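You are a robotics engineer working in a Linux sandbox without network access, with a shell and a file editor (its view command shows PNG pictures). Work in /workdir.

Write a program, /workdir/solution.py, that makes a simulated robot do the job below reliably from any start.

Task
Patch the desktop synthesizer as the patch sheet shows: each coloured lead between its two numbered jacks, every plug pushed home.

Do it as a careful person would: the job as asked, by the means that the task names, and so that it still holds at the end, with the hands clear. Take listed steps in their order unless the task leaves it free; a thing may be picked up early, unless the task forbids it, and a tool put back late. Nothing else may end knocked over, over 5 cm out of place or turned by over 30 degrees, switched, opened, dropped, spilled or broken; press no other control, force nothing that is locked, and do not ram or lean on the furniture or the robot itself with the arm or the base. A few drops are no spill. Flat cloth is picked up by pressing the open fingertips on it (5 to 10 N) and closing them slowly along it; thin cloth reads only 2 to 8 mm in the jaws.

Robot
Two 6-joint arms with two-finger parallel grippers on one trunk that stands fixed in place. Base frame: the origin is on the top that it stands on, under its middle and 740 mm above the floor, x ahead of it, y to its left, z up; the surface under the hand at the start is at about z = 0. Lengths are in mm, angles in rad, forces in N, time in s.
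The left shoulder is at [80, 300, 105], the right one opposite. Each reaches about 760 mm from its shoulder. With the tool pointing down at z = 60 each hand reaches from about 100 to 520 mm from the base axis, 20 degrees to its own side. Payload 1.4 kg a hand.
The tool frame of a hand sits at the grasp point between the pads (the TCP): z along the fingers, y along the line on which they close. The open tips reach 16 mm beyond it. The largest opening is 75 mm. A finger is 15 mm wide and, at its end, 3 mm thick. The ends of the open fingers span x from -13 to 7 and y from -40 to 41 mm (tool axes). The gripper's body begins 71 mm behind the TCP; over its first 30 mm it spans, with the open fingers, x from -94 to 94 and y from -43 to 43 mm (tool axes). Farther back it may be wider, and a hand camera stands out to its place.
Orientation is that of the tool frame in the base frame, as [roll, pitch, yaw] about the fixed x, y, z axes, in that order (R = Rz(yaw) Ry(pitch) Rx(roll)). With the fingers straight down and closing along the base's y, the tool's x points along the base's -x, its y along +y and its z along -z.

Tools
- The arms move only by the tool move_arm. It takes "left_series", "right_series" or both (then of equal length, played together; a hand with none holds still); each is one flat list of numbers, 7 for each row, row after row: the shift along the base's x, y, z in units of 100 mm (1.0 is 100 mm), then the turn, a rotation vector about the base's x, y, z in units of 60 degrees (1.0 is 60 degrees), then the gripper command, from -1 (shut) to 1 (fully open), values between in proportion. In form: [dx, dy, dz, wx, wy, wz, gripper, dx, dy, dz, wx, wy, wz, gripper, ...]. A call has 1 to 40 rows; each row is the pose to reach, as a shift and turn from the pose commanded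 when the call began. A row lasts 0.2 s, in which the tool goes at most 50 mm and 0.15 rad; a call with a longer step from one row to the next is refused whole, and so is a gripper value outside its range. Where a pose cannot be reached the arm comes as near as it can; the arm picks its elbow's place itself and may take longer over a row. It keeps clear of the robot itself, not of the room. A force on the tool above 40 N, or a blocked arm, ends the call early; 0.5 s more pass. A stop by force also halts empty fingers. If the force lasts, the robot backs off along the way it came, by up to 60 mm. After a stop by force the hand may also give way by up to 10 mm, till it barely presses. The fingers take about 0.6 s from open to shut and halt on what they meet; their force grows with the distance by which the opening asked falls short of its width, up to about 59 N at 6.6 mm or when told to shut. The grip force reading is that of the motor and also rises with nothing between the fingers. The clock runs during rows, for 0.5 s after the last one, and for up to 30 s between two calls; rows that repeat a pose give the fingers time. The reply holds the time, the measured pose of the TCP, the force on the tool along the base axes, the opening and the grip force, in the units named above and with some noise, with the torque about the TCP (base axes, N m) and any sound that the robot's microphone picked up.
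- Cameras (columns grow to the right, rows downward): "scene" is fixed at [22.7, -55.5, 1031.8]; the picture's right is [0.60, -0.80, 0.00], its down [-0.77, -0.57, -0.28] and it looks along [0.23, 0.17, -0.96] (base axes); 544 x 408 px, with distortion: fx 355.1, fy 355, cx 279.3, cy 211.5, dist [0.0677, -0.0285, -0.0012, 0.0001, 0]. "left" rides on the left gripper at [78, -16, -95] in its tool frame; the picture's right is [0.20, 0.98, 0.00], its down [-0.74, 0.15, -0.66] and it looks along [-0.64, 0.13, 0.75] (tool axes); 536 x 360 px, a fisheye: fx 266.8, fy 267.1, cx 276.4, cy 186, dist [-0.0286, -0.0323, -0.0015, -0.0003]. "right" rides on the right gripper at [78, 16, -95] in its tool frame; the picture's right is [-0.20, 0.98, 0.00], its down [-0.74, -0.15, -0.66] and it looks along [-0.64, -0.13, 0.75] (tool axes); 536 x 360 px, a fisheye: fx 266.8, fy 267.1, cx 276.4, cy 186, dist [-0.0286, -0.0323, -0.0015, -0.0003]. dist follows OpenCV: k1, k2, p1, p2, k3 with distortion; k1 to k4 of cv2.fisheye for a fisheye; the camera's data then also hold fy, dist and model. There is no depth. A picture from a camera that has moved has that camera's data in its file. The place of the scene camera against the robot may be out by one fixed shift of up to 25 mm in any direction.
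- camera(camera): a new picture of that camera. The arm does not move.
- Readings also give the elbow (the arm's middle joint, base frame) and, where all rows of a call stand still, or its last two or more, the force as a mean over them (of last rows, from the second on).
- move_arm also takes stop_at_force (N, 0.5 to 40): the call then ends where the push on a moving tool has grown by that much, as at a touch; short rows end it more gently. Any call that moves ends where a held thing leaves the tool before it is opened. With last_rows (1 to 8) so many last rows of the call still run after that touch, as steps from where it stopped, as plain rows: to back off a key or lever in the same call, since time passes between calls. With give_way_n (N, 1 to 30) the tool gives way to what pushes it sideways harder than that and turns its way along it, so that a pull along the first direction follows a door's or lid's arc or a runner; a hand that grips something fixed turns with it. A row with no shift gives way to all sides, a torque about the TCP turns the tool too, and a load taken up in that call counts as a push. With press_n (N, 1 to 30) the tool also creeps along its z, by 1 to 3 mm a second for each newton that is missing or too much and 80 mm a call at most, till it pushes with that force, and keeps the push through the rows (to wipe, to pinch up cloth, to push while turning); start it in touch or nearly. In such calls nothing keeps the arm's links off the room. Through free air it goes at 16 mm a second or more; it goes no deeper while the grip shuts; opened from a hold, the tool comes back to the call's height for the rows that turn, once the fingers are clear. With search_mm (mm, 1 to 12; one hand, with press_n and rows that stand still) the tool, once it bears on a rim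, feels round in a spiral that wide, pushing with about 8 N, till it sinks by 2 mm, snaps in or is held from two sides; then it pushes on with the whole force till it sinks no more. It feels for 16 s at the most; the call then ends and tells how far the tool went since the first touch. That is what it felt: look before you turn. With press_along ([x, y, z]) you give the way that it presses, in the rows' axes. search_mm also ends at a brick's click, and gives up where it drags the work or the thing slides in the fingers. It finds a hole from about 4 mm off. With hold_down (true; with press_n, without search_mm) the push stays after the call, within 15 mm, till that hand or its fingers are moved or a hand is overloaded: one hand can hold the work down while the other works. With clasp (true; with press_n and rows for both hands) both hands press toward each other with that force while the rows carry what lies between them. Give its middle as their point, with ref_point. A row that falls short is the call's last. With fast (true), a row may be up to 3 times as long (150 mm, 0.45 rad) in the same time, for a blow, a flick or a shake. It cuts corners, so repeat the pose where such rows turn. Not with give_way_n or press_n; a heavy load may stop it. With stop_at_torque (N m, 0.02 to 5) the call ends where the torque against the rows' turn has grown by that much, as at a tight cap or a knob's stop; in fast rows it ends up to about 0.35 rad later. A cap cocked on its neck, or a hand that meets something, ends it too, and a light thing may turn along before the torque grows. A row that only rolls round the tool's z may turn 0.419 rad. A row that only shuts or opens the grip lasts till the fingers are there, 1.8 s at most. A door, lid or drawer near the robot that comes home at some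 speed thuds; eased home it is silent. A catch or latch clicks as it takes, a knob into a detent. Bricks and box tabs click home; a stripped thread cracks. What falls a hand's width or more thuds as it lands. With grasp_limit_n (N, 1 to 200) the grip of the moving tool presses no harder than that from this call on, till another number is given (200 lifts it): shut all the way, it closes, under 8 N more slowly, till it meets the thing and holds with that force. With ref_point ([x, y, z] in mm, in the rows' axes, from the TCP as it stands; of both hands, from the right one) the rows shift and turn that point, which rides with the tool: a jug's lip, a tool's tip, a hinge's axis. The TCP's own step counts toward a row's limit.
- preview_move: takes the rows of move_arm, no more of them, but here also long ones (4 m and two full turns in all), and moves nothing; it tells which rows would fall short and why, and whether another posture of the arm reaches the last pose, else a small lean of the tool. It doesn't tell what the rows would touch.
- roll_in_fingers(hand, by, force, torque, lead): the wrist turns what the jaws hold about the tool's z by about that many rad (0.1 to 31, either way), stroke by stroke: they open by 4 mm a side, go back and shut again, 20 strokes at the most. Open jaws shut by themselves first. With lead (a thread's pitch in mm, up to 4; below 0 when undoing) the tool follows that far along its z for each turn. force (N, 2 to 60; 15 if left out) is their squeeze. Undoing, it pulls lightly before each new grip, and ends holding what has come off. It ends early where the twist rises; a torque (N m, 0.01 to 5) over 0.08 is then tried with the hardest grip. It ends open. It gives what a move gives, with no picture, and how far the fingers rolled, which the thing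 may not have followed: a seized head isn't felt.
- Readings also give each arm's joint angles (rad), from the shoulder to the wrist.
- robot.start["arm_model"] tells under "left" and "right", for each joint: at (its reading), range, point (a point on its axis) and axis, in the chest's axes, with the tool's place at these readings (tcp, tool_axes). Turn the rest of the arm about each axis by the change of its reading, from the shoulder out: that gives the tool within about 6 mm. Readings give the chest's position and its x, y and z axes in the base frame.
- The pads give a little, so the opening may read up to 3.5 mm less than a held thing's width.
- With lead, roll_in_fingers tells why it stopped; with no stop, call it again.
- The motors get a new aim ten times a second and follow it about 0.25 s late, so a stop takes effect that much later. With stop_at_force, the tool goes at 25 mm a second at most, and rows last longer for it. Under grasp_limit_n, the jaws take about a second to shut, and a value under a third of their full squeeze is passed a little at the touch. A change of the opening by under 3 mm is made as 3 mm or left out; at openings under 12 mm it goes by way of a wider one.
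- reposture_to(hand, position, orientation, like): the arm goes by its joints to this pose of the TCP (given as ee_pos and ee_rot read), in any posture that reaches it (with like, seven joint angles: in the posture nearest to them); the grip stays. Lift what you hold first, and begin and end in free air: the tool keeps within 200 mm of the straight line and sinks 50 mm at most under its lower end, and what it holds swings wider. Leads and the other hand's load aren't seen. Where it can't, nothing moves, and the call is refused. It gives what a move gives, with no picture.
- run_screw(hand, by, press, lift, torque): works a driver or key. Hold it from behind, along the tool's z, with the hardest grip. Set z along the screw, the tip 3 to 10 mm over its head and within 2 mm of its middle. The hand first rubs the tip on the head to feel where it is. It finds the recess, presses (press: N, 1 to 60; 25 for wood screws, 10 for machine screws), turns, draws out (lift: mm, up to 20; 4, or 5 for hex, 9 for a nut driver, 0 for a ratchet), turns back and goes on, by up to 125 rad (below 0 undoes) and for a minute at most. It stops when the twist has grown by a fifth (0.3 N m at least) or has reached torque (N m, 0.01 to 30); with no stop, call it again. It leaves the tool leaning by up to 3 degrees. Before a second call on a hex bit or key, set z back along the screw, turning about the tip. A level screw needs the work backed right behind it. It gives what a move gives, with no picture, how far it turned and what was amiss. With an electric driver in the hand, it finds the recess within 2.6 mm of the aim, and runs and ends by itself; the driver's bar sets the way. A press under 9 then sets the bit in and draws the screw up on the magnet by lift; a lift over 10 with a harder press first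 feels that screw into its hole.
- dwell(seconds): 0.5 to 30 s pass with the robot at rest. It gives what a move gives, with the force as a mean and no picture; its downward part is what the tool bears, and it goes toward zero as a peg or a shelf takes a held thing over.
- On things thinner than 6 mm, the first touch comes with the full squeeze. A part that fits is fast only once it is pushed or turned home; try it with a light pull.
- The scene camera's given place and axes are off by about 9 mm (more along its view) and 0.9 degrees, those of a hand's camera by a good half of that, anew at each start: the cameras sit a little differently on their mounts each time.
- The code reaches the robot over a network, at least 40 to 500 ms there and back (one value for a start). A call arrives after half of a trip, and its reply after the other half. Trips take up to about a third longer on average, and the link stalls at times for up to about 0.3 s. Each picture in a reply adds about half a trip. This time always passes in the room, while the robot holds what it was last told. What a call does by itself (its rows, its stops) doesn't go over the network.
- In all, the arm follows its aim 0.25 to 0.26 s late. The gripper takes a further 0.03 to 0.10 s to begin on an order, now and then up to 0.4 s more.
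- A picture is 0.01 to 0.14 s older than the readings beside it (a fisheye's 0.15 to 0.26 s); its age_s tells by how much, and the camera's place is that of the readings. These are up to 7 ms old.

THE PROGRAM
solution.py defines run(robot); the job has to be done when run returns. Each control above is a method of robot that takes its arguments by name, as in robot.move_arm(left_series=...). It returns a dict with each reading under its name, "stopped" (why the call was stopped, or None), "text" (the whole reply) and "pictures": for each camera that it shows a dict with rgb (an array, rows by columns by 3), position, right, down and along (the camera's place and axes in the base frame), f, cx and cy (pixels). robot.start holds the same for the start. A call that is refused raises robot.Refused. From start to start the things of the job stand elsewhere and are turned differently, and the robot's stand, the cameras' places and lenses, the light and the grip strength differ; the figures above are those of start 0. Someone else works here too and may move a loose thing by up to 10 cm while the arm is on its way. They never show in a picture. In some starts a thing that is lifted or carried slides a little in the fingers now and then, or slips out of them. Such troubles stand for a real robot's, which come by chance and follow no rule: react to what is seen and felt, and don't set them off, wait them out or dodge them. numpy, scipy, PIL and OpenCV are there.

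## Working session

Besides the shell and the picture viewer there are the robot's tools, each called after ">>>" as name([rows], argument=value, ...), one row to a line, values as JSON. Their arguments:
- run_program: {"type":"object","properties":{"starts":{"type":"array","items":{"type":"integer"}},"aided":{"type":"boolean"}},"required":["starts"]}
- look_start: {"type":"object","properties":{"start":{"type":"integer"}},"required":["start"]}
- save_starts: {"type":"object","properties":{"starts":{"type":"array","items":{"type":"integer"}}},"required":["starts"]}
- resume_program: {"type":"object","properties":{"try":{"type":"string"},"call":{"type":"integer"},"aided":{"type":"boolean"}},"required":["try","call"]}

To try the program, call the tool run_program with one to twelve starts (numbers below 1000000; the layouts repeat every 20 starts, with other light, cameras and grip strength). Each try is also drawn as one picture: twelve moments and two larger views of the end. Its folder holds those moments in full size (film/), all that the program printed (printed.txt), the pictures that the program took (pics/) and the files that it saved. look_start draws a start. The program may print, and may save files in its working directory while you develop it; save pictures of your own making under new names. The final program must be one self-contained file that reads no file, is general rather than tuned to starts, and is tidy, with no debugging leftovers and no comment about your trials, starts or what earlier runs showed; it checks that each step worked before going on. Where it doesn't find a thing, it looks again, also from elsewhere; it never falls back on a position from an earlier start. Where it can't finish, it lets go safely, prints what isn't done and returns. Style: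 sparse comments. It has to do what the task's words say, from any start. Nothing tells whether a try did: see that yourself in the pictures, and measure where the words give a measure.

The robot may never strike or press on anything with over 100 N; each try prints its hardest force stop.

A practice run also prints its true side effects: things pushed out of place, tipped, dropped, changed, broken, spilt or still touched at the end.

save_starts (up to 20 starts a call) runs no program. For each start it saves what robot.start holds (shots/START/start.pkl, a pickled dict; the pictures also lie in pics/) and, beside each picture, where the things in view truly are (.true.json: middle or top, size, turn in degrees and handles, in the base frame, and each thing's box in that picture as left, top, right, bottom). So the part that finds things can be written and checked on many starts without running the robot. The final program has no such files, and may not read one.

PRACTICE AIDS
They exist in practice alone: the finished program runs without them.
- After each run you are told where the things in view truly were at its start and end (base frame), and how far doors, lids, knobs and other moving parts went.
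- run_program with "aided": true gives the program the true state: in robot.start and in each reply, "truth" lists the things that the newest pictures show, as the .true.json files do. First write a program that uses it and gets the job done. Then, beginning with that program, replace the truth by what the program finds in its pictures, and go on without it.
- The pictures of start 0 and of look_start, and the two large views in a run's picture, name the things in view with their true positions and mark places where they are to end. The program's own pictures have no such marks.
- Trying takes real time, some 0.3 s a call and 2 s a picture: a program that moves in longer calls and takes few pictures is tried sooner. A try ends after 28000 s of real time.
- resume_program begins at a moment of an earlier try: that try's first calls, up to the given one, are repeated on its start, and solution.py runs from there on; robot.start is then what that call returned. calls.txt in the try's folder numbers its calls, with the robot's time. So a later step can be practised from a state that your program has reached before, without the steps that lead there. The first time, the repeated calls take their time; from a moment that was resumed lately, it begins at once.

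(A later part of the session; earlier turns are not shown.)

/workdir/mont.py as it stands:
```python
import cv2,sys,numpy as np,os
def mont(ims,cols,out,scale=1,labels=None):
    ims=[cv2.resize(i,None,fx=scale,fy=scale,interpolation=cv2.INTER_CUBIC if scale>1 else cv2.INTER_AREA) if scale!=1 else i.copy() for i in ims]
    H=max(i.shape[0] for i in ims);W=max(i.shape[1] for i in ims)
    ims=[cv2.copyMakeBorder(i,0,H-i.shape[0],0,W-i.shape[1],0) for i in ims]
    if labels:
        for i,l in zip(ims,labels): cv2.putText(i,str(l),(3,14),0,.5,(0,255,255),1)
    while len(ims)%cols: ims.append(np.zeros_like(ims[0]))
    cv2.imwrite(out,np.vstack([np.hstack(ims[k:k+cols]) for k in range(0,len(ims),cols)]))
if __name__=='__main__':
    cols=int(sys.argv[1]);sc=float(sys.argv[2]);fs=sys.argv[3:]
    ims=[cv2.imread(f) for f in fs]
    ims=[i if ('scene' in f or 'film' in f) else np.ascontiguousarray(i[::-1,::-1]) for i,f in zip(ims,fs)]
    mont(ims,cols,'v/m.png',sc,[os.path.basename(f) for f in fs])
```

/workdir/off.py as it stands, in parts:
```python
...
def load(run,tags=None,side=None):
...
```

```bash
cd /workdir && python s3.py '021*' 12 13 9 11 | cut -c1-230; cat pk.py | head -40; python pk.py 021_start41 4 1 nomark 41:123-134 2>&1 | tail -2
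```

```text
41 blu 12 #123 P(25,225,-36|0,-1) g65/16/1 d4 w12.6 M T53,13 y16/29/29 M L(16,2,14)20.0 T61,7 L(-12,3,-12)17.1 T95,20 M L(-10,-0,-15)16.6 T90,20 M L(-10,3,-18)18.1 T44,-10 M L(-12,1,-21)22.9 T96,8 !! pin did not find the j
41 blu 12 #140 P(-48,253,-38|11,0) g65/0/0 d3 w12.6 T65,16 y16/37/29 L(2,0,-1)1.1 a(4,-0,38|27.0) a(-3,0,34|21.0) F18z11 
41 blu 13 #151 P(11,275,-35|-50,6) g73/8/1 d2 w12.6 T66,22 y16/38/29 L(1,1,-2)0.7 a(3,-0,41|23.0) a(1,0,37|19.0) F18z16 
41 yel 9 #163 P(25,341,-37|0,0) g65/0/0 d2 w12.6 s64@.79 T71,19 y16/43/29 L(2,2,-1)1.7 a(-5,1,39|21.0) F18z14 
41 yel 11 #173 P(-68,353,-34|-57,8) g65/0/0 d2 w12.6 T64,19 y16/36/29 L(1,1,-1)1.1 a(1,-0,40|25.0) a(-2,0,35|22.0) F18z14 
45 blu 12 #122 P(23,225,-34|0,0) g73/12/0 d1 w12.7 s73@.79 M T58,15 y16/30/29 M s59@.14 L(1,1,-1)1.3 a(-9,8,30|16.0) F28z3 a(-6,9,12|None) !! plug was drawn out
45 blu 12  y16/23/23 T87,5 !! plug sits too crosswis
45 blu 12 #135 P(-49,253,-36|9,0) g65/0/0 d1 w12.5 T65,21 y16/37/29 L(2,1,-1)1.1 a(-3,0,40|21.0) F18z16 
45 blu 13 #145 P(25,196,-32|-32,9) g62/36/15 d11 w12.5 T61,28 y16/33/29 M L(2,-1,-2)1.4 a(-4,0,46|None) !! plug was drawn out
45 blu 13  T17,31 y16/9/9 M L(3,-3,18)11.9 T0,32 M L(-1,-1,-2)1.0 a(-3,1,50|20.0) F18z27 
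45 yel 9 #163 P(24,340,-34|0,0) g65/0/0 d-0 w12.7 T65,19 y16/38/29 L(1,2,-2)1.4 a(-4,0,38|21.5) F18z14 
45 yel 11 #173 P(-68,351,-32|-54,7) g58/0/0 d-4 w12.7 y16/30/29 M !! plug could not be brou
45 yel 11 #179 P(-51,332,-30|-49,11) g61/0/0 d-2 w12.7 y16/32/29 M !! plug could not be brou
45 yel 11 #185 P(-53,332,-34|-56,-1) g65/0/0 d0 w12.5 M s63@.46 T61,24 y16/33/29 M s61@.74 L(0,0,-1)0.4 a(4,1,44|24.5) a(1,1,40|19.0) F28z14 a(0,0,23|12.5) F7z20 
46 blu 12 #119 P(25,224,-34|0,0) g69/12/1 d3 w12.6 M T54,17 y16/33/33 L(-0,2,-2)1.4 a(-9,7,32|None) !! plug was drawn out
46 blu 12  T81,10 y16/44/33 L(2,-2,11)12.1 T44,10 M L(-1,1,5)5.6 T37,9 L(-1,-1,3)3.7 L(-1,2,-2)1.8 a(-12,3,24|7.50) F28z3 a(-7,4,6|None) !! plug was drawn out
46 blu 12  s24@.77 T76,2 y16/44/33 L(-1,-1,-4)3.2 T100,13 M s100@.57 L(1,0,2)3.5 M L(-2,-1,-8)6.3 T100,15 M L(3,-1,0)2.9 s86@.77 L(-0,1,0)1.7 a(-7,6,27|16.5) F28z8 a(-5,10,17|None) !! plug was drawn out
46 blu 12  T76,-2 y16/44/33 L(-2,3,-12)10.8 T122,29 M s122@.00 L(2,-3,9)11.1 T97,0 M L(-17,-8,-28)32.2 T105,7 M s104@.41 L(4,4,-2)2.0 a(-5,10,23|None) !! plug was drawn out
46 blu 12  !! plug could not be brou
46 blu 12 #166 P(-66,240,-30|-37,5) g74/12/1 d-4 w12.2 T75,31 y16/44/33 M L(17,0,23)28.1 T-11,62 M L(10,-73,12)74.1 T129,70 M L(3,-13,14)17.7 T107,41 L(-2,-10,5)8.2 T106,36 s106@.76 L(-3,-6,2)3.5 T107,37 !! pin did not find the j
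47 blu 12 #130 P(24,225,-35|-2,0) g69/12/1 d4 w12.8 M T36,14 y16/28/28 L(-0,-0,-0)0.6 a(-7,3,28|6.50) F28z3 a(-5,-0,8|7.00) F28z3 a(-4,-4,7|8.00) F28z2 !! e
47 blu 12  y8/23/23 !! e
47 blu 12 #144 P(-68,233,-17|-55,28) g67/4/0 d-6 w12.5 T65,21 y16/37/29 L(1,0,-2)0.2 a(-2,-0,41|21.0) F23z12 
47 blu 13 #156 P(-72,-7,-31|11,16) !! plug is not where it s
47 blu 13 #162 P(-82,-10,-40|12,-9) !! plug is not where it s
47 blu 13 #170 P(-66,18,-31|25,21) !! plug is not where it s
47 blu 13 #179 P(57,22,18|-155,19) !! plug is not where it s
47 blu 13  !! plug was not found
47 yel 9 #192 P(24,341,-34|0,-2) g65/-4/0 d3 w12.8 T66,17 y16/38/29 L(-0,0,-1)0.6 a(-0,1,39|23.0) a(-1,0,36|20.0) F23z9 
47 yel 11 #205 P(-63,352,-34|-55,5) g65/0/0 d1 w12.8 T62,19 y16/34/29 L(0,1,-1)0.6 a(2,0,40|29.0) a(-7,0,38|27.5) a(-6,0,37|None) !! plug was drawn out
48 blu 12 #123 P(22,225,-33|1,0) g69/12/1 d1 w12.8 T69,20 y16/41/29 M L(3,1,8)9.2 T53,13 L(-2,-0,-0)0.8 a(-10,1,36|11.5) F28z3 a(3,1,9|None) !! plug was drawn out
48 blu 12  T81,8 y16/44/29 L(-2,5,-11)10.1 T114,29 L(4,-4,6)9.3 T107,20 L(-1,0,-0)1.0 a(-8,4,36|19.5) F28z4 a(7,4,12|None) !! plug was drawn out
48 blu 12  y16/24/24 s33@.79 T96,5 !! plug sits too crosswis
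48 blu 12 #148 P(-38,251,-36|33,1) g65/0/0 d0 w12.8 T71,18 y16/43/29 L(1,0,-1)0.7 a(-4,-0,36|21.0) F18z12 
48 blu 13 #158 P(15,223,-26|-38,15) g78/20/1 d-6 w12.6 T74,20 y0/44/29 L(1,0,-1)0.6 a(1,0,38|20.5) F18z15 
48 yel 9 #169 P(22,340,-33|-2,-3) g65/0/0 d-1 w12.8 T66,18 y16/38/29 L(1,1,-1)1.3 a(-4,0,36|19.5) F23z11 
48 yel 11 #179 P(-65,356,-31|-55,8) g60/0/0 d-3 w12.8 s61@.77 T63,18 y16/35/29 L(0,0,-1)0.5 a(4,0,41|28.5) a(-4,0,37|21.0) F23z10 
49 blu 12 #124 P(24,225,-33|0,-1) g65/16/0 d3 w12.7 T64,20 y16/36/29 M L(3,1,-2)0.9 a(-2,1,40|21.5) F18z16 
49 blu 13 #134 P(-49,232,-29|-36,10) g66/4/0 d-3 w12.5 T64,19 y16/36/29 L(1,-0,-2)0.9 a(7,0,42|28.5) a(-3,0,37|20.5) F23z13 
49 yel 9 #146 P(24,341,-33|-1,0) g65/0/0 d1 w12.7 T71,19 y16/43/29 L(2,1,-1)1.1 a(-5,1,38|20.0) F23z11 
49 yel 11 #156 P(-67,351,-31|-57,7) g65/0/0 d1 w12.7 T64,16 y16/36/29 L(1,1,-1)1.0 a(2,0,37|25.5) a(-2,1,32|19.0) F28z7 
50 blu 12 #123 P(26,226,-30|-3,-4) g73/8/0 d-2 w12.8 T73,20 y16/44/33 L(0,0,-1)0.3 a(-3,-0,38|20.5) F23z12 
50 blu 13 #133 P(-67,234,-23|-46,17) g67/4/0 d-4 w12.5 T64,19 y0/36/33 L(1,1,-1)0.7 a(8,0,41|28.5) a(-5,0,36|19.5) F23z13 
50 yel 9 #145 P(26,340,-32|-1,0) g69/0/0 d-3 w12.5 T71,20 y16/43/33 L(2,1,-1)1.1 a(-4,0,38|20.0) F18z15 
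50 yel 11 #155 P(-68,352,-30|-54,9) g65/0/0 d-1 w12.5 T64,17 y16/36/33 L(2,1,-2)1.1 a(-0,0,36|21.5) F23z11 
51 blu 12 #123 P(25,224,-37|0,3) g69/12/1 d1 w12.7 T69,22 y16/41/29 M L(1,1,7)7.4 T26,13 s26@.78 L(-14,-13,-9)15.3 T80,-5 M L(7,8,-7)5.1 T60,12 L(0,2,-6)4.3 T84,22 L(1,0,-2)0.3 a(-2,-0,39|None) !! plug was drawn out
51 blu 12  T31,13 y16/23/23 M s30@.65 L(1,-1,-1)1.7 a(-4,0,34|28.0) a(-5,0,33|25.5) a(-6,0,30|None) !! plug was drawn out
51 blu 12  T41,7 y16/29/29 M s40@.24 L(2,-3,2)4.7 M s40@.24 L(-0,1,2)2.9 M s40@.20 L(-0,1,2)2.8 M s41@.20 L(0,2,1)3.0 M s41@.28 L(0,-1,1)2.1 a(-8,0,28|30.5) a(-6,-3,20|None) !! plug was drawn out
51 blu 12  !! plug could not be brou
51 blu 12 #162 P(-35,242,-34|35,8) g65/0/0 d1 w12.7 T64,17 y16/36/29 L(2,1,-1)1.0 a(-0,0,35|22.5) F28z6 
51 blu 13 #172 P(30,226,-35|-44,4) g61/0/0 d-5 w0.0 !! grasp missed
51 blu 13 #176 P(46,215,-36|-30,2) g85/36/4 d3 w12.4 y8/44/29 T84,21 !! plug sits too crosswis
52 blu 12 #139 P(24,224,-34|1,1) g73/12/0 d1 w12.9 T73,21 y16/44/29 L(1,-0,-1)0.6 a(-1,-0,37|19.5) F23z12 
52 blu 13 #149 P(-66,234,-26|-46,16) g66/4/0 d-5 w12.6 T66,20 y16/38/29 L(1,1,-2)1.1 a(7,0,41|28.0) a(-4,0,37|19.5) F18z15 
52 yel 9 #161 P(24,341,-34|1,-2) g73/0/0 d-2 w12.6 T79,21 y16/44/29 L(1,1,-1)1.1 a(-4,1,36|19.5) F23z12 
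# pk.py RUN cols scale [crop=..] [nomark] start:idx,idx,a-b ...
import sys,subprocess,pickle,glob,numpy as np,cv2
from mont import mont
run=sys.argv[1]; cols=int(sys.argv[2]); sc=float(sys.argv[3]); sel=sys.argv[4:]
crop=[list(map(int,a[5:].split(','))) for a in sel if a.startswith('crop=')]; nomark='nomark' in sel
ims=[];lab=[]
for a in [a for a in sel if ':' in a]:
    st,idx=a.split(':'); rd=f'runs/{run}_start{st}'; M={}
    try:
        f=open(rd+'/marks.pkl','rb')
        while True:
            n,p,c=pickle.load(f); M.setdefault(n,[]).append((p,c))
    except Exception: pass
    for i in [j for t in idx.split(',') for j in (range(int(t.split('-')[0]),int(t.split('-')[1])+1) if '-' in t else [int(t)])]:
        d=pickle.load(open(f'{rd}/d/{i:03d}.pkl','rb')); im=np.ascontiguousarray(d['pic']['rgb'][:,:,::-1]); H,W=im.shape[:2]; hand=d['side']!='scene'
        if hand: im=np.ascontiguousarray(im[::-1,::-1])
        x0,y0,x1,y1=crop[0] if crop and hand else (0,0,W,H) if hand else (120,60,460,330)
        k=sc if hand or not crop else sc*(crop[0][3]-crop[0][1])/270
        im=cv2.resize(im[y0:y1,x0:x1],None,fx=k,fy=k,interpolation=cv2.INTER_CUBIC if k>1 else cv2.INTER_AREA)
        for p,c in ([] if nomark else M.get(i,[])):
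            if len(p)>30 and 'all' not in sel: continue
            for u,v in p:
                if np.isfinite(u+v) and abs(u)+abs(v)<5000: cv2.circle(im,(int(((W-1-u-x0+.5)*sc-.5)*16),int(((H-1-v-y0+.5)*sc-.5)*16)),24,c[::-1],-1,cv2.LINE_AA,4)
        ims.append(im);lab.append(f"{st}:{i} {d['tag']}")
mont(ims,cols,'v/m.png',1,lab)
                  ~~~~^^^^^^^^^^^^^^^^^^^^^^^^^^^^
FileNotFoundError: [Errno 2] No such file or directory: 'runs/021_start41_start41/d/123.pkl'
```

```bash
cd /workdir && python pk.py 021 4 0.9 nomark 41:123-134 2>&1 | tail -2; grep -n "pic 12[3-9]\|pic 13[0-2]" runs/021_start41/log.txt | head -3; awk '/pic 122 /,/pic 130 /' runs/021_start41/log.txt | cut -c1-200
```

```text
805:[680.9]    pic 123 l seek
812:[685.1]    pic 124 l near
814:[687.5]    pic 125 l near
[679.2]    pic 122 s white
[679.2]    truth [('red', [297.0, 107.0, 56.0], 0), ('red', [297.0, 149.0, 56.0], 0), ('yel', [211.0, 369.0, 15.0], 90), ('yel', [285.0, 341.0, 15.0], 90), ('gre', [297.0, -19.0, 56.0], 0), ('gre', [2
[680.9]    mv l [198.8 303.9 152.5] lag [ 0.5 -0.2 -0.5  0.2  0.4  0.7] F [-0.6  1.1 -1.3] w 26.00
[680.9]    pic 123 l seek
[680.9]    track 9 9 [ 0.8 -4.2 -1.1] [-0.1  0.8 -0.2] 0.04 agree 4
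[680.9]    plug blue [-49.6 249.2 -36.6] 0 1 1.00 
[680.9]    plug blue [ 25.2 224.6 -36.4] 0 -1 0.95 
[680.9] PICK blue 12 [ 25.2 224.6 -36.4] 0 -1
[680.9]    grasp [67. 12.  1.]
[685.1]    mv l [285.8 308.6  82. ] lag [-0.1  0.7 -0.8  0.6 -0.3 -0.3] F [-3.9 -0.5 -0.3] w 26.00
[685.1]    pic 124 l near
[687.5]    mv l [286.  233.9  60. ] lag [ 0.2  0.9  0.1 -0.2 -0.6  0.2] F [0.6 0.3 2.5] w 26.00
[687.5]    pic 125 l near
[687.5]    near [275.2 223.6  14.4] 0 2 0.99 1
[687.5]    track 6 6 [-2.2  0.7  3.1] [-0.4  1.1  0.2] 0.02 agree 6
[687.5]    grasp [65.  16.   0.8]
[690.5]    mv l [283.  230.6  41. ] lag [-0.3  0.7  0.3 -0.3 -0.5 -0.4] F [ 0.  -0.5  2.2] w 26.00
[692.6]    mv l [282.3 227.4  29.2] lag [ 0.9  2.3  1.4 -3.3 -0.7  0.3] F [ 2.6  3.8 10.8] w 26.00
[694.4]    mv l [281.8 226.9  28.2] lag [ 0.7  2.   1.4 -3.3 -0.7  0.2] F [1.5 3.4 8.2] w 12.60
[694.4]    shut [-1.1  0.6  4.5] 12.60
[696.1]    mv l [282.  231.2  65.7] lag [-0.1 -0.8 -0.7  0.6  0.3 -0.4] F [-0.1 -0.4 -2. ] w 12.60
[696.1]    pic 126 l held
[696.1]    held slant 64.99 side 0.57 reach 19.95 grip [-1.2 -0.1 11.4] trust 0.96
[696.1] stance [16. 37. 29.] -3.63
[701.7]    mv l [216.5  -2.6 121. ] lag [-0.4  1.   0.1 -0.9 -0.4 -0.5] F [-0.6  0.4  1.9] w 12.60
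[701.7]    pic 127 l show
[701.7]    moved? 0.51 [0.95, 1.0, 0.97, 1.0, 1.0]
[701.7]    held slant 73.65 side 2.14 reach 11.24 grip [-0.9  1.1 11.2] trust 0.95
[701.7]    track 13 13 [ 2.6  4.2 -3.7] [-0.1  1.   0.1] 0.12 agree 6
[705.0]    mv l [221.6  -3.   99.1] lag [-0.1  2.8  1.2 -1.3 -1.9  0.1] F [-1.   3.7  8. ] w 12.60
[705.0]    pic 128 l gauge
[705.0]    track 14 14 [-0.8 -1.4 -0.6] [-0.1  0.2 -0. ] 0.07 agree 4
[705.0]    gauge [-48.2  -2.4   9. ] 13
[705.0]    touched slant 52.73 reach 13.06
[705.0] stance [16. 29. 29.] -3.27
[708.6]    mv l [237.2  19.2 104.6] lag [-0.4 -0.7  0.5 -0.5 -0.1 -0.6] F [ 0.7 -3.4  0.8] w 12.60
[708.6]    pic 129 l hover
[708.6]    track 11 11 [1.4 1.3 1.4] [ 0.1 -0.3  0.1] 0.08 agree 8
[708.6]    moved? 0.37 [0.59, 0.37, 0.57, 0.62, 0.87]
[708.6]    held slant 113.24 side 5.63 reach 26.97 grip [-2.3 -3.5  5. ] trust 0.87
[710.9]    mv l [251.9  21.2 109.4] lag [-0.1  0.2 -0.1 -0.8  0.9 -0.2] F [-1.9  4.2 -2. ] w 12.60
[711.8]    mv l [265.4  27.6 115.3] lag [-0.1  0.2 -0.1 -0.8  1.  -0.1] F [ 1.2 -1.4  1.1] w 12.60
[712.8]    mv l [274.6  31.8 120.2] lag [-0.   0.2 -0.1 -0.3  0.9 -0.3] F [0.1 2.  0.9] w 12.60
[713.7]    mv l [274.9  32.6 120.3] lag [ 0.   0.3 -0.3  0.2  0.4 -0. ] F [-0.7  0.6 -0.1] w 12.60
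[713.7]    miss [-0.6 -0.2] 4 [-0.2  0.5]
[715.5]    mv l [285.5  33.5  86.4] lag [-0.1  2.6  0.9 -0.6 -3.5  0.3] F [-0.3  1.4  7.5] w 12.60
[715.5]    touch [13.3  0.6 12.5] [-0.3  1.4  7.5]
[719.2]    mv l [284.8  32.1  86.9] lag [ 0.2  1.4  1.  -0.8 -3.2  0.2] F [0.2 3.4 3.7] w 12.60
[719.2]    pic 130 l land
```

View /workdir/v/m.png

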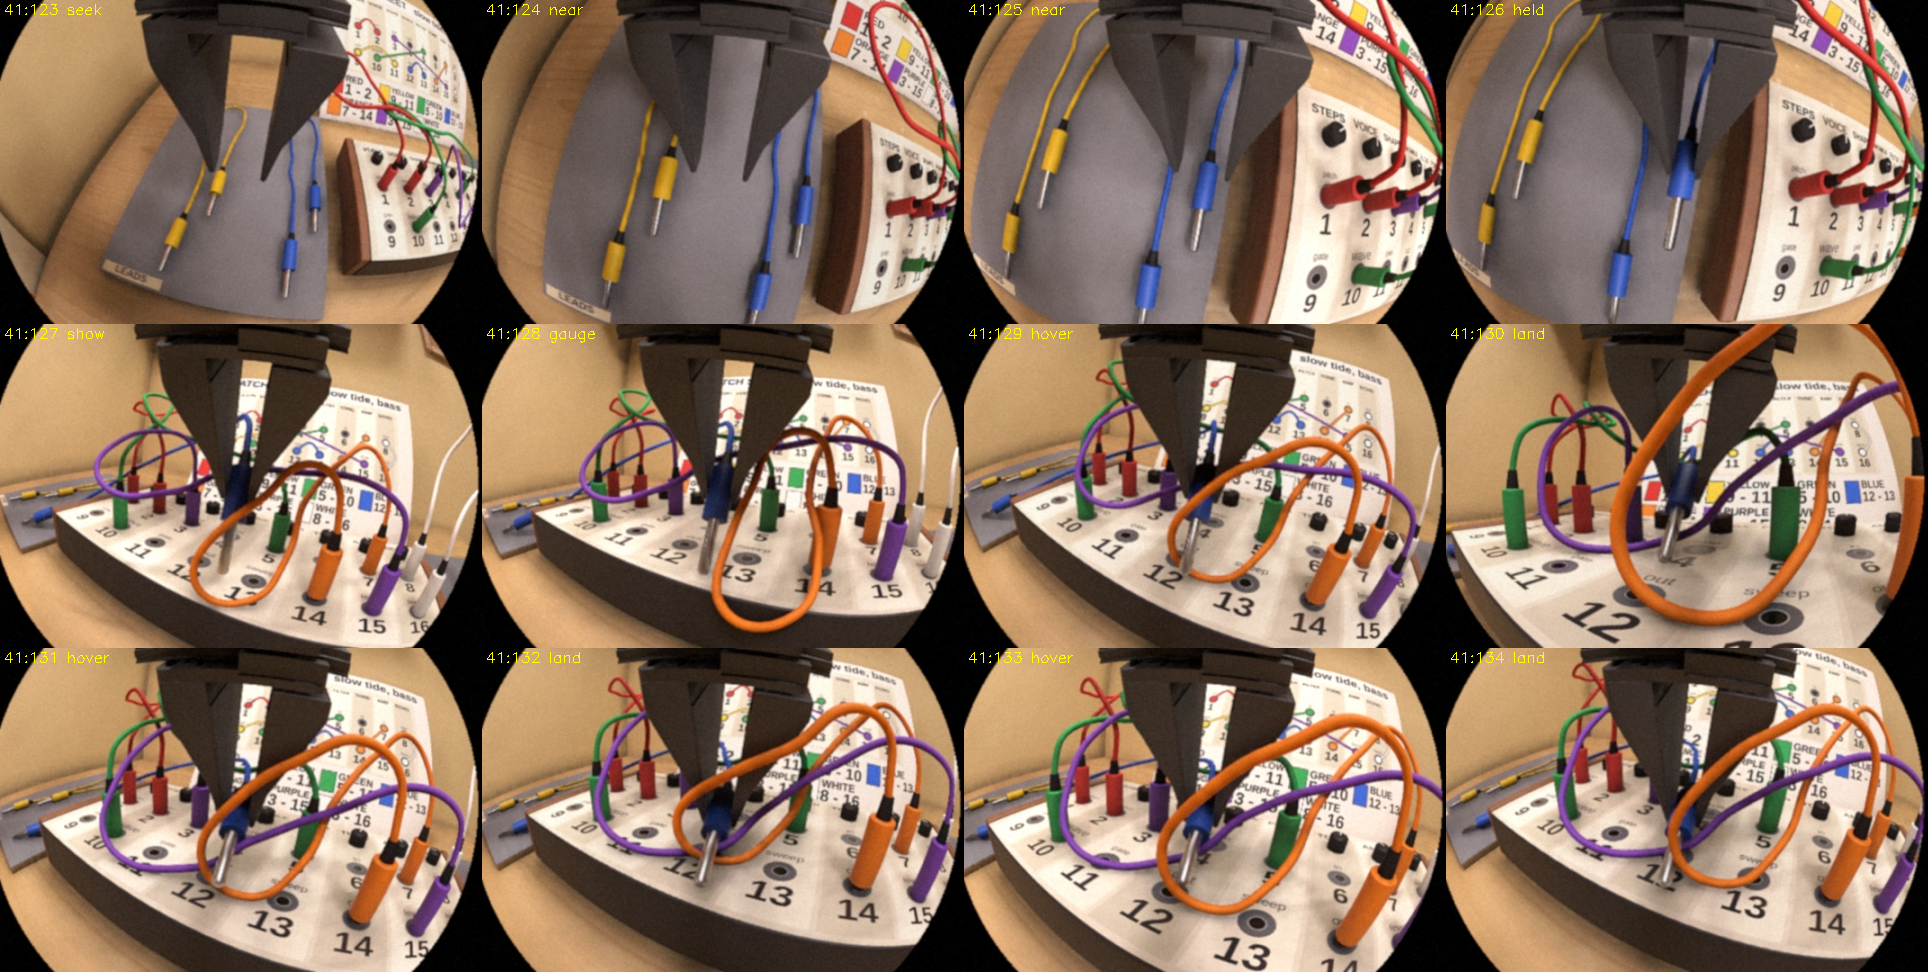

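```bash
cd /workdir && cat tr.py; for s in 41:126-131 48:126-131 51:126-131 47:133-137 46:122-126 45:125-129 49:127-131 50:126-130; do python tr.py 021 $s; done
```

```text
# tr.py RUN start:a-b : truth of the nearest plug per picture
import sys,pickle,re,numpy as np
np.set_printoptions(precision=0,suppress=True,linewidth=200)
for a in sys.argv[2:]:
    st,idx=a.split(':'); rd=f'runs/{sys.argv[1]}_start{st}'; L=open(rd+'/log.txt').read().split('\n')
    for i in [j for t in idx.split(',') for j in (range(int(t.split('-')[0]),int(t.split('-')[1])+1) if '-' in t else [int(t)])]:
        d=pickle.load(open(f'{rd}/d/{i:03d}.pkl','rb'))
        if 'truth' not in d: continue
        k=[n for n,l in enumerate(L) if re.search(rf'pic {i} ',l)][0]
        F=[re.search(r'F (\[.*?\])',l)[1] for l in L[:k] if ' mv ' in l][-1]
        nxt=' '.join(l.split('] ',1)[1].strip()[:70] for l in L[k+1:k+2] if ' mv ' not in l)
        T=d['truth']; x=min(T,key=lambda x:np.linalg.norm(np.array(x[1])-d['tool'][:3,3])) if T else None
        print(st,i,d['tag'],x,'tool',d['tool'][:3,3],'F',F,nxt)
41 126 held ('blue', [284.0, 227.0, 50.0], 90, 89.0) tool [282. 231.  66.] F [-0.1 -0.4 -2. ] held slant 64.99 side 0.57 reach 19.95 grip [-1.2 -0.1 11.4] trust 0.9
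41 127 show ('blue', [233.0, -3.0, 99.0], 28, 111.0) tool [217.  -3. 121.] F [-0.6  0.4  1.9] moved? 0.51 [0.95, 1.0, 0.97, 1.0, 1.0]
41 128 gauge ('blue', [236.0, -1.0, 79.0], 36, 111.0) tool [222.  -3.  99.] F [-1.   3.7  8. ] track 14 14 [-0.8 -1.4 -0.6] [-0.1  0.2 -0. ] 0.07 agree 4
41 129 hover ('blue', [248.0, 17.0, 84.0], 46, 110.0) tool [237.  19. 105.] F [ 0.7 -3.4  0.8] track 11 11 [1.4 1.3 1.4] [ 0.1 -0.3  0.1] 0.08 agree 8
41 130 land ('blue', [299.0, 34.0, 74.0], 51, 113.0) tool [285.  32.  87.] F [0.2 3.4 3.7] track 7 7 [-3.4 -2.2 -1.4] [-0.3  0.3 -0.6] 0.10 agree 4
41 131 hover ('blue', [252.0, 16.0, 80.0], 68, 108.0) tool [243.  18.  95.] F [ 1.3 -2.2  0.9] track 12 12 [3.1 1.6 1.7] [ 0.2 -0.3  0.6] 0.11 agree 6
48 126 held ('blue', [285.0, 227.0, 52.0], 90, 90.0) tool [290. 233.  63.] F [ 0.2 -1.1 -2.8] held slant 68.40 side -0.48 reach 20.51 grip [-0.6 -0.2 10.2] trust 1.
48 127 show ('blue', [231.0, -1.0, 94.0], 29, 109.0) tool [222.   3. 115.] F [-0.6  2.8  0.5] held slant 68.30 side -0.41 reach 20.47 grip [-0.7 -0.2 10.5] trust 1.
48 128 gauge ('blue', [231.0, 1.0, 82.0], 29, 109.0) tool [221.   3. 102.] F [-0.4  3.9  6. ] track 12 12 [ 0.2  0.  -0.9] [ 0.2  0.1 -0. ] 0.08 agree 8
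48 129 hover ('blue', [258.0, 27.0, 85.0], 28, 110.0) tool [248.  31. 105.] F [ 0.3 -2.   1.5] track 14 14 [0.2 0.6 0.6] [ 0.  -0.1  0.2] 0.07 agree 8
48 130 land ('blue', [258.0, 26.0, 78.0], 29, 110.0) tool [246.  28.  97.] F [1.2 0.8 6.3] track 11 12 [-3.  -2.1 -1.3] [-0.2  0.3 -0.3] 0.08 agree 7
48 131 hover ('blue', [246.0, 23.0, 83.0], 29, 110.0) tool [235.  26. 104.] F [ 1.8 -3.7  1.7] track 13 13 [2.  0.6 2. ] [ 0.  -0.5  0.1] 0.07 agree 10
51 126 held ('blue', [284.0, 178.0, 50.0], 90, 89.0) tool [289. 174.  62.] F [-1.2 -1.  -2.4] held slant 68.54 side -0.70 reach 20.48 grip [-0.3  0.1  9.4] trust 0.
51 127 show ('blue', [232.0, -52.0, 93.0], 30, 110.0) tool [218. -58. 117.] F [-1.6  2.2 -0.1] held slant 67.89 side 0.91 reach 22.19 grip [-0.5 -0.1  9.9] trust 0.9
51 128 gauge ('blue', [232.0, -52.0, 81.0], 30, 110.0) tool [218. -58. 104.] F [-0.5  4.6  4.9] track 14 14 [-0.7 -0.2  0.7] [-0.1 -0.  -0.1] 0.07 agree 8
51 129 hover ('blue', [256.0, -26.0, 86.0], 30, 110.0) tool [243. -32. 109.] F [ 0.2 -5.   2. ] track 13 13 [ 1.2 -0.1  0.7] [-0.2 -0.1  0.2] 0.07 agree 9
51 130 land ('blue', [231.0, -36.0, 78.0], 40, 110.0) tool [217. -43. 100.] F [2.2 1.5 5.6] track 13 13 [-5.1 -2.6 -1. ] [-0.3  0.6 -0.7] 0.08 agree 8
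51 131 hover ('blue', [217.0, -43.0, 80.0], 30, 111.0) tool [201. -50. 104.] F [ 0.4 -1.8  2.3] track 12 12 [2.5 1.1 1.4] [ 0.2 -0.6  0.3] 0.06 agree 7
47 133 held ('blue', [334.0, 278.0, 51.0], 90, 89.0) tool [335. 281.  65.] F [-1.6 -0.8 -1.9] held slant 67.89 side 0.06 reach 19.12 grip [-0.9 -0.2 11. ] trust 1.0
47 134 show ('blue', [285.0, 48.0, 97.0], 30, 110.0) tool [270.  49. 117.] F [ 0.9 -2.9  2.1] moved? 0.37 [1.0, 0.72, 1.0, 0.87, 1.0]
47 135 gauge ('blue', [285.0, 48.0, 81.0], 31, 109.0) tool [271.  48.  99.] F [-2.2  3.3 11. ] track 10 10 [ 0.3  1.7 -2.2] [0.2 0.3 0.2] 0.06 agree 6
47 136 hover ('blue', [288.0, 70.0, 87.0], 42, 109.0) tool [278.  73. 107.] F [ 1.5 -4.5  0.7] track 12 12 [ 0.7 -0.9  2.1] [-0.  -0.1 -0. ] 0.10 agree 8
47 137 land ('blue', [290.0, 65.0, 77.0], 44, 108.0) tool [277.  67.  96.] F [-0.6  1.5  5.2] track 13 13 [-2.1 -2.  -1. ] [-0.2  0.3 -0.4] 0.07 agree 9
46 122 held ('blue', [287.0, 177.0, 52.0], 90, 90.0) tool [313. 185.  65.] F [ 0.4  0.  -1.1] held slant 68.52 side -0.75 reach 20.91 grip [-0.7 -0.1 10.5] trust 0.
46 123 show ('blue', [232.0, -52.0, 96.0], 29, 114.0) tool [244. -47. 118.] F [-0.5 -0.8  1.4] moved? 0.71 [0.92, 0.81, 0.94, 1.0, 1.0]
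46 124 gauge ('blue', [232.0, -52.0, 81.0], 30, 114.0) tool [245. -47. 102.] F [-2.2  6.5  5.3] track 13 13 [-0.1  0.2 -0.4] [ 0.2 -0.   0. ] 0.05 agree 9
46 125 hover ('blue', [251.0, -29.0, 85.0], 38, 114.0) tool [266. -22. 106.] F [ 0.7 -4.4  1.5] track 13 13 [ 0.  -0.3  0.3] [-0.1  0.  -0.1] 0.07 agree 8
46 126 land ('blue', [254.0, -25.0, 79.0], 37, 114.0) tool [265. -20. 100.] F [ 2.5 -1.3  6.2] track 13 13 [-3.4 -1.2 -0.8] [-0.   0.3 -0.3] 0.07 agree 8
45 125 held ('blue', [335.0, 229.0, 54.0], 90, 88.0) tool [333. 231.  66.] F [-1.4 -0.4 -2.1] held slant 73.02 side 0.19 reach 20.95 grip [-1.2  0.  12.3] trust 0.7
45 126 show ('blue', [280.0, -4.0, 96.0], 31, 112.0) tool [263.  -3. 118.] F [-0.3 -0.2  1.4] moved? 0.62 [0.99, 0.98, 1.0, 1.0, 0.99]
45 127 gauge ('blue', [283.0, -1.0, 79.0], 37, 112.0) tool [266.  -1.  99.] F [-1.   3.6  6.8] track 11 12 [-0.6 -0.2 -1.1] [ 0.   0.2 -0.1] 0.08 agree 5
45 128 hover ('blue', [302.0, 23.0, 83.0], 52, 110.0) tool [292.  27. 103.] F [ 0.6 -3.2  1.1] track 12 12 [1.2 0.9 1.5] [0.  0.1 0.3] 0.07 agree 6
45 129 land ('blue', [306.0, 24.0, 73.0], 52, 110.0) tool [292.  25.  91.] F [1.1 0.7 4.9] track 12 12 [-3.9 -2.3 -2.3] [ 0.   0.4 -0.5] 0.08 agree 6
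49 127 held ('blue', [284.0, 229.0, 51.0], 91, 89.0) tool [289. 236.  65.] F [-0.5 -1.  -1.8] held slant 63.59 side -0.30 reach 20.07 grip [-0.9 -0.3 10.7] trust 1.
49 128 show ('blue', [237.0, 3.0, 95.0], 30, 114.0) tool [225.   5. 117.] F [-0.1  1.7  1.7] held slant 63.81 side -0.14 reach 19.98 grip [-1.1 -0.2 11.3] trust 1.
49 129 gauge ('blue', [236.0, 4.0, 81.0], 30, 114.0) tool [225.   5. 102.] F [-1.6  5.6  6. ] track 13 13 [-0.2  0.2 -0.9] [0.1 0.  0. ] 0.07 agree 7
49 130 hover ('blue', [258.0, 26.0, 88.0], 29, 114.0) tool [246.  29. 109.] F [ 0.8 -3.2  1.6] track 14 14 [0.8 0.5 1.2] [ 0.  -0.   0.1] 0.07 agree 8
49 131 land ('blue', [259.0, 26.0, 78.0], 30, 114.0) tool [244.  26.  98.] F [1.1 1.3 4.9] track 13 13 [-3.4 -2.6 -1.4] [-0.2  0.4 -0.4] 0.07 agree 9
50 126 held ('blue', [285.0, 127.0, 53.0], 90, 90.0) tool [315. 128.  61.] F [-1.3  0.2 -3.2] held slant 72.16 side -0.78 reach 20.36 grip [-0.4 -0.   9.8] trust 0.
50 127 show ('blue', [228.0, -108.0, 96.0], 30, 111.0) tool [ 241. -109.  115.] F [-0.3  4.5 -1.7] held slant 72.39 side -0.50 reach 20.37 grip [-0.4 -0.1  9.8] trust 0.
50 128 gauge ('blue', [228.0, -106.0, 82.0], 29, 111.0) tool [ 241. -108.  100.] F [-1.6  3.6  3.2] track 12 12 [-0.1  0.1 -0.4] [ 0.1 -0.1 -0.1] 0.10 agree 5
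50 129 hover ('blue', [258.0, -72.0, 86.0], 30, 111.0) tool [271. -73. 105.] F [ 0.  -5.1  0.7] track 11 11 [0.6 0.2 0.8] [-0.1 -0.   0.3] 0.10 agree 5
50 130 land ('blue', [259.0, -73.0, 78.0], 30, 111.0) tool [268. -76.  95.] F [ 2.5 -3.2  6.3] track 10 11 [-4.2 -0.7 -1.6] [ 0.2  0.4 -0.3] 0.07 agree 6
```

```bash
cd /workdir && python pk.py 021 4 0.9 nomark 48:126-129 51:126-129 47:133-136 2>&1 | tail -2
```

```text
(no output)
```

View /workdir/v/m.png

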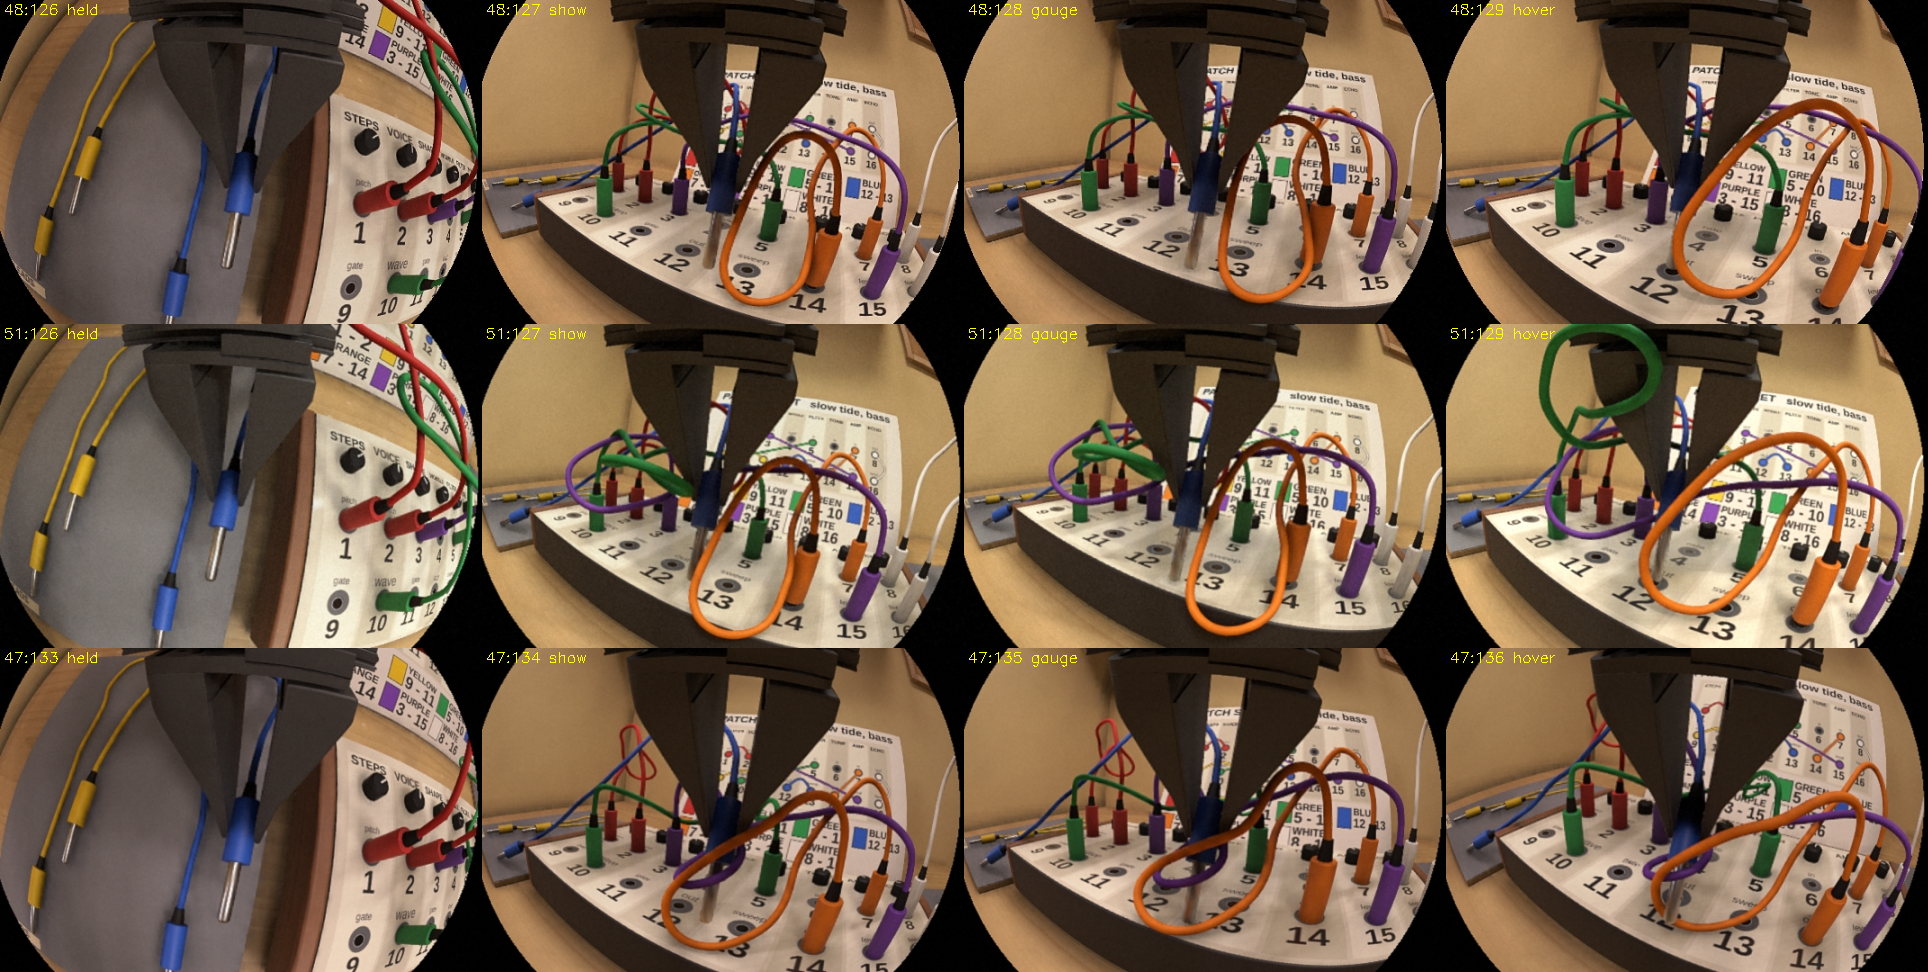

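```bash
cd /workdir && cat > zz.py <<'E'
# zz.py RUN : when standing plugs were not at z=56
import sys,glob,pickle,numpy as np
for rd in sorted(glob.glob(f'runs/{sys.argv[1]}_start*'),key=lambda r:int(r.split('start')[1])):
    last={};out=[]
    for f in sorted(glob.glob(rd+'/d/*.pkl')):
        d=pickle.load(open(f,'rb'))
        for n,c,t,y in d.get('truth',[]):
            if t is not None and t<8 and 50<c[2]<80:
                k=(n,round(c[0]/20),round(c[1]/20)); k=next((j for j in last if j[0]==n and abs(j[1]-k[1])<=1 and abs(j[2]-k[2])<=1),k)
                if (k in last and abs(last[k]-c[2])>0.5 and (last[k]<57.5 or d['tag']=='let')) or (k not in last and d['tag']!='arc' and c[2]>56.5): out.append(f"{f[-7:-4]}{d['tag']} {n[:3]}({c[0]:.0f},{c[1]:.0f}) {last.get(k)}>{c[2]}" ) if c[2]>56.5 else 0
                last[k]=c[2]
    print(rd[-2:],out)
E
python zz.py 021; python s3.py '021*' 14 | cut -c1-200
```

```text
41 ['060seek ora(243,-61) 56.0>61.0']
42 []
43 []
44 []
45 []
46 []
47 ['153let blu(293,73) 78.0>57.0']
48 ['061seek ora(243,-61) 56.0>61.0']
49 ['165let yel(243,65) 75.0>60.0']
50 []
51 ['060seek ora(243,-111) 56.0>61.0', '171let blu(243,-27) 78.0>59.0']
52 ['072let ora(293,-111) 62.0>57.0']
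41 ora 14 #48 P(20,-262,-36|38,-4) g77/-8/1 d0 w12.6 T78,21 y-16/44/29 L(1,-1,-2)0.6 a(-4,-0,42|23.0) a(-3,-0,38|19.0) F18z16 
42 ora 14 #46 P(17,-264,-30|38,-5) g66/0/0 d-6 w12.8 T71,19 y-16/43/33 L(-0,0,-2)0.5 a(-2,0,37|22.0) F23z26 STOP(force) 
43 ora 14 #47 P(25,-260,-35|37,0) g77/-8/0 d1 w12.8 T80,21 y-16/44/33 L(-0,-0,-1)0.6 a(-4,-0,41|22.0) F23z16 
44 ora 14 #45 P(18,-265,-30|38,-4) g77/-4/0 d-2 w12.7 T79,20 y-16/44/33 L(1,-1,-1)1.0 a(-2,-0,37|20.0) F23z11 
45 ora 14 #47 P(23,-260,-33|39,2) g77/-8/0 d2 w12.7 T79,22 y-16/44/29 L(0,-0,-1)0.7 a(-4,-0,38|20.5) F23z12 
46 ora 14 #46 P(18,-263,-33|37,-7) g73/-16/0 d2 w12.6 T76,22 y-16/44/33 L(-0,0,-1)0.3 a(-5,0,41|21.5) F18z15 
47 ora 14 #48 P(22,-261,-32|39,2) g77/-8/0 d1 w12.8 T78,21 y-16/44/29 L(2,-1,-2)0.7 a(-3,-0,44|24.0) a(-3,-0,39|19.5) F23z15 
48 ora 14 #49 P(19,-262,-33|37,-4) g77/-8/0 d-0 w12.8 T79,22 y-16/44/29 L(0,-0,-1)0.7 a(-4,-0,42|23.0) a(-3,-0,37|18.5) F13z18 
49 ora 14 #51 P(22,-260,-37|37,0) g77/-12/0 d4 w12.5 T78,22 y-16/44/29 L(-0,-1,-1)1.1 a(-6,-0,41|22.5) F18z14 
50 ora 14 #47 P(20,-259,-35|36,-3) g77/-12/0 d2 w12.8 T82,22 y-16/44/33 L(2,-0,-2)0.6 a(-3,0,41|23.5) a(-3,-0,36|19.5) F23z11 
51 ora 14 #48 P(20,-264,-33|39,5) g69/-4/0 d-2 w12.7 T82,20 y-16/44/29 L(1,-0,-1)1.1 a(-6,-0,41|24.5) a(-4,-1,34|20.0) F23z10 
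52 ora 14 #47 P(22,-260,-37|36,0) g77/-8/1 d2 w12.9 T83,22 y-16/44/29 L(2,-1,-1)1.2 a(-5,-1,44|25.0) a(-4,-1,42|26.0) a(-5,-1,42|26.0) a(-9,-0,41|25.0) a(-5,-0,36|28.5) a(-5,-0,35|28.5) a(-4,-0,33|29.
52 ora 14  M T49,4 y-16/29/29 s49@.79 L(0,-1,-3)1.2 a(-1,-1,21|19.5) F28z2 a(1,-1,6|5.00) F28z2 a(1,-1,6|5.00) F28z3 !! e
52 ora 14  y-8/23/23 a(1,0,26|4.50) F7z20 
```

```bash
cd /workdir && python pk.py 021 4 0.9 nomark 41:56-59 48:57-60 51:56-59 2>&1 | tail -2; awk '/pic 57 /,/pic 60 /' runs/021_start41/log.txt | cut -c1-200; ls runs/021_start41/film
```

```text
[311.4]    pic 57 r arc
[311.4]    track 19 19 [ 0.3 -0.6 -0.6] [-0.2 -0.  -0.1] 0.05 agree 5
[311.4]    standing 19.00 0.98
[311.4]    arc [-2.8 -0.3 37.5] proud 19.00 lead -0.90
[313.8]    mv r [233.5 -53.3  98.6] lag [-0.2  1.2  1.1  0.3 -1.4 -0.2] F [0.  0.5 5.3] w 12.90
[315.1]    mv r [234.5 -53.7  91.8] lag [-0.5  2.   1.7  0.3 -1.  -0.2] F [-1.6  0.3 10.8] w 12.90
[315.1]    push 7 [-1.1  0.1 30.8] [-1.6  0.3 10.8]
[316.5]    mv r [233.6 -53.6  84. ] lag [-0.5  3.3  2.6  1.2 -1.7  0.3] F [-2.8  1.4 14.5] w 12.90
[316.5]    push 13 [-2.   0.3 23. ] [-2.8  1.4 14.5]
[317.8]    mv r [232.3 -53.8  77.6] lag [-0.5  4.3  3.8  1.2 -2.5 -0.3] F [-4.  -0.1 21.6] w 12.90 heard: snap
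[317.8]    push 18 [-3.2  0.  16.5] [-4.  -0.1 21.6]
[319.1]    mv r [234.1 -53.1  79.9] lag [-0.   0.2  0.   0.2 -0.3 -0.1] F [-1.6 -0.7  0.9] w 12.90
[320.7]    mv r [233.8 -53.5  79.9] lag [-0.   0.3 -0.1  0.2 -0.3 -0.1] F [0.5 1.3 1.1] w 26.00
[320.7]    pic 58 r let
[323.4]    mv r [177.8 -49.9 155.8] lag [ 0.5 -1.4 -2.9 -1.1  3.7  0.7] F [ -0.7  -5.9 -12.1] w 26.30
[323.4] IN orange 14 True
[326.3]    mv r [ 217.7 -291.6  152.2] lag [-0.5  0.4  0.5 -0.  -0.5 -0.6] F [-0.4  1.8  0.9] w 26.00
[326.3]    pic 59 s orange
[326.3]    truth [('red', [297.0, 107.0, 56.0], 0), ('red', [297.0, 149.0, 56.0], 0), ('yel', [211.0, 369.0, 15.0], 90), ('yel', [285.0, 341.0, 15.0], 90), ('gre', [210.0, 309.0, 15.0], 90), ('gre', [
[327.9]    mv l [199.4 300.6 151.1] lag [ 0.   0.3 -0.5  0.1 -0.4  0.1] F [-1.8 -0.7 -2.8] w 26.00
[327.9]    pic 60 l seek
00_0s.png
01_61s.png
02_93s.png
03_152s.png
04_207s.png
05_326s.png
06_431s.png
07_597s.png
08_679s.png
09_819s.png
10_920s.png
11_1064s.png
```

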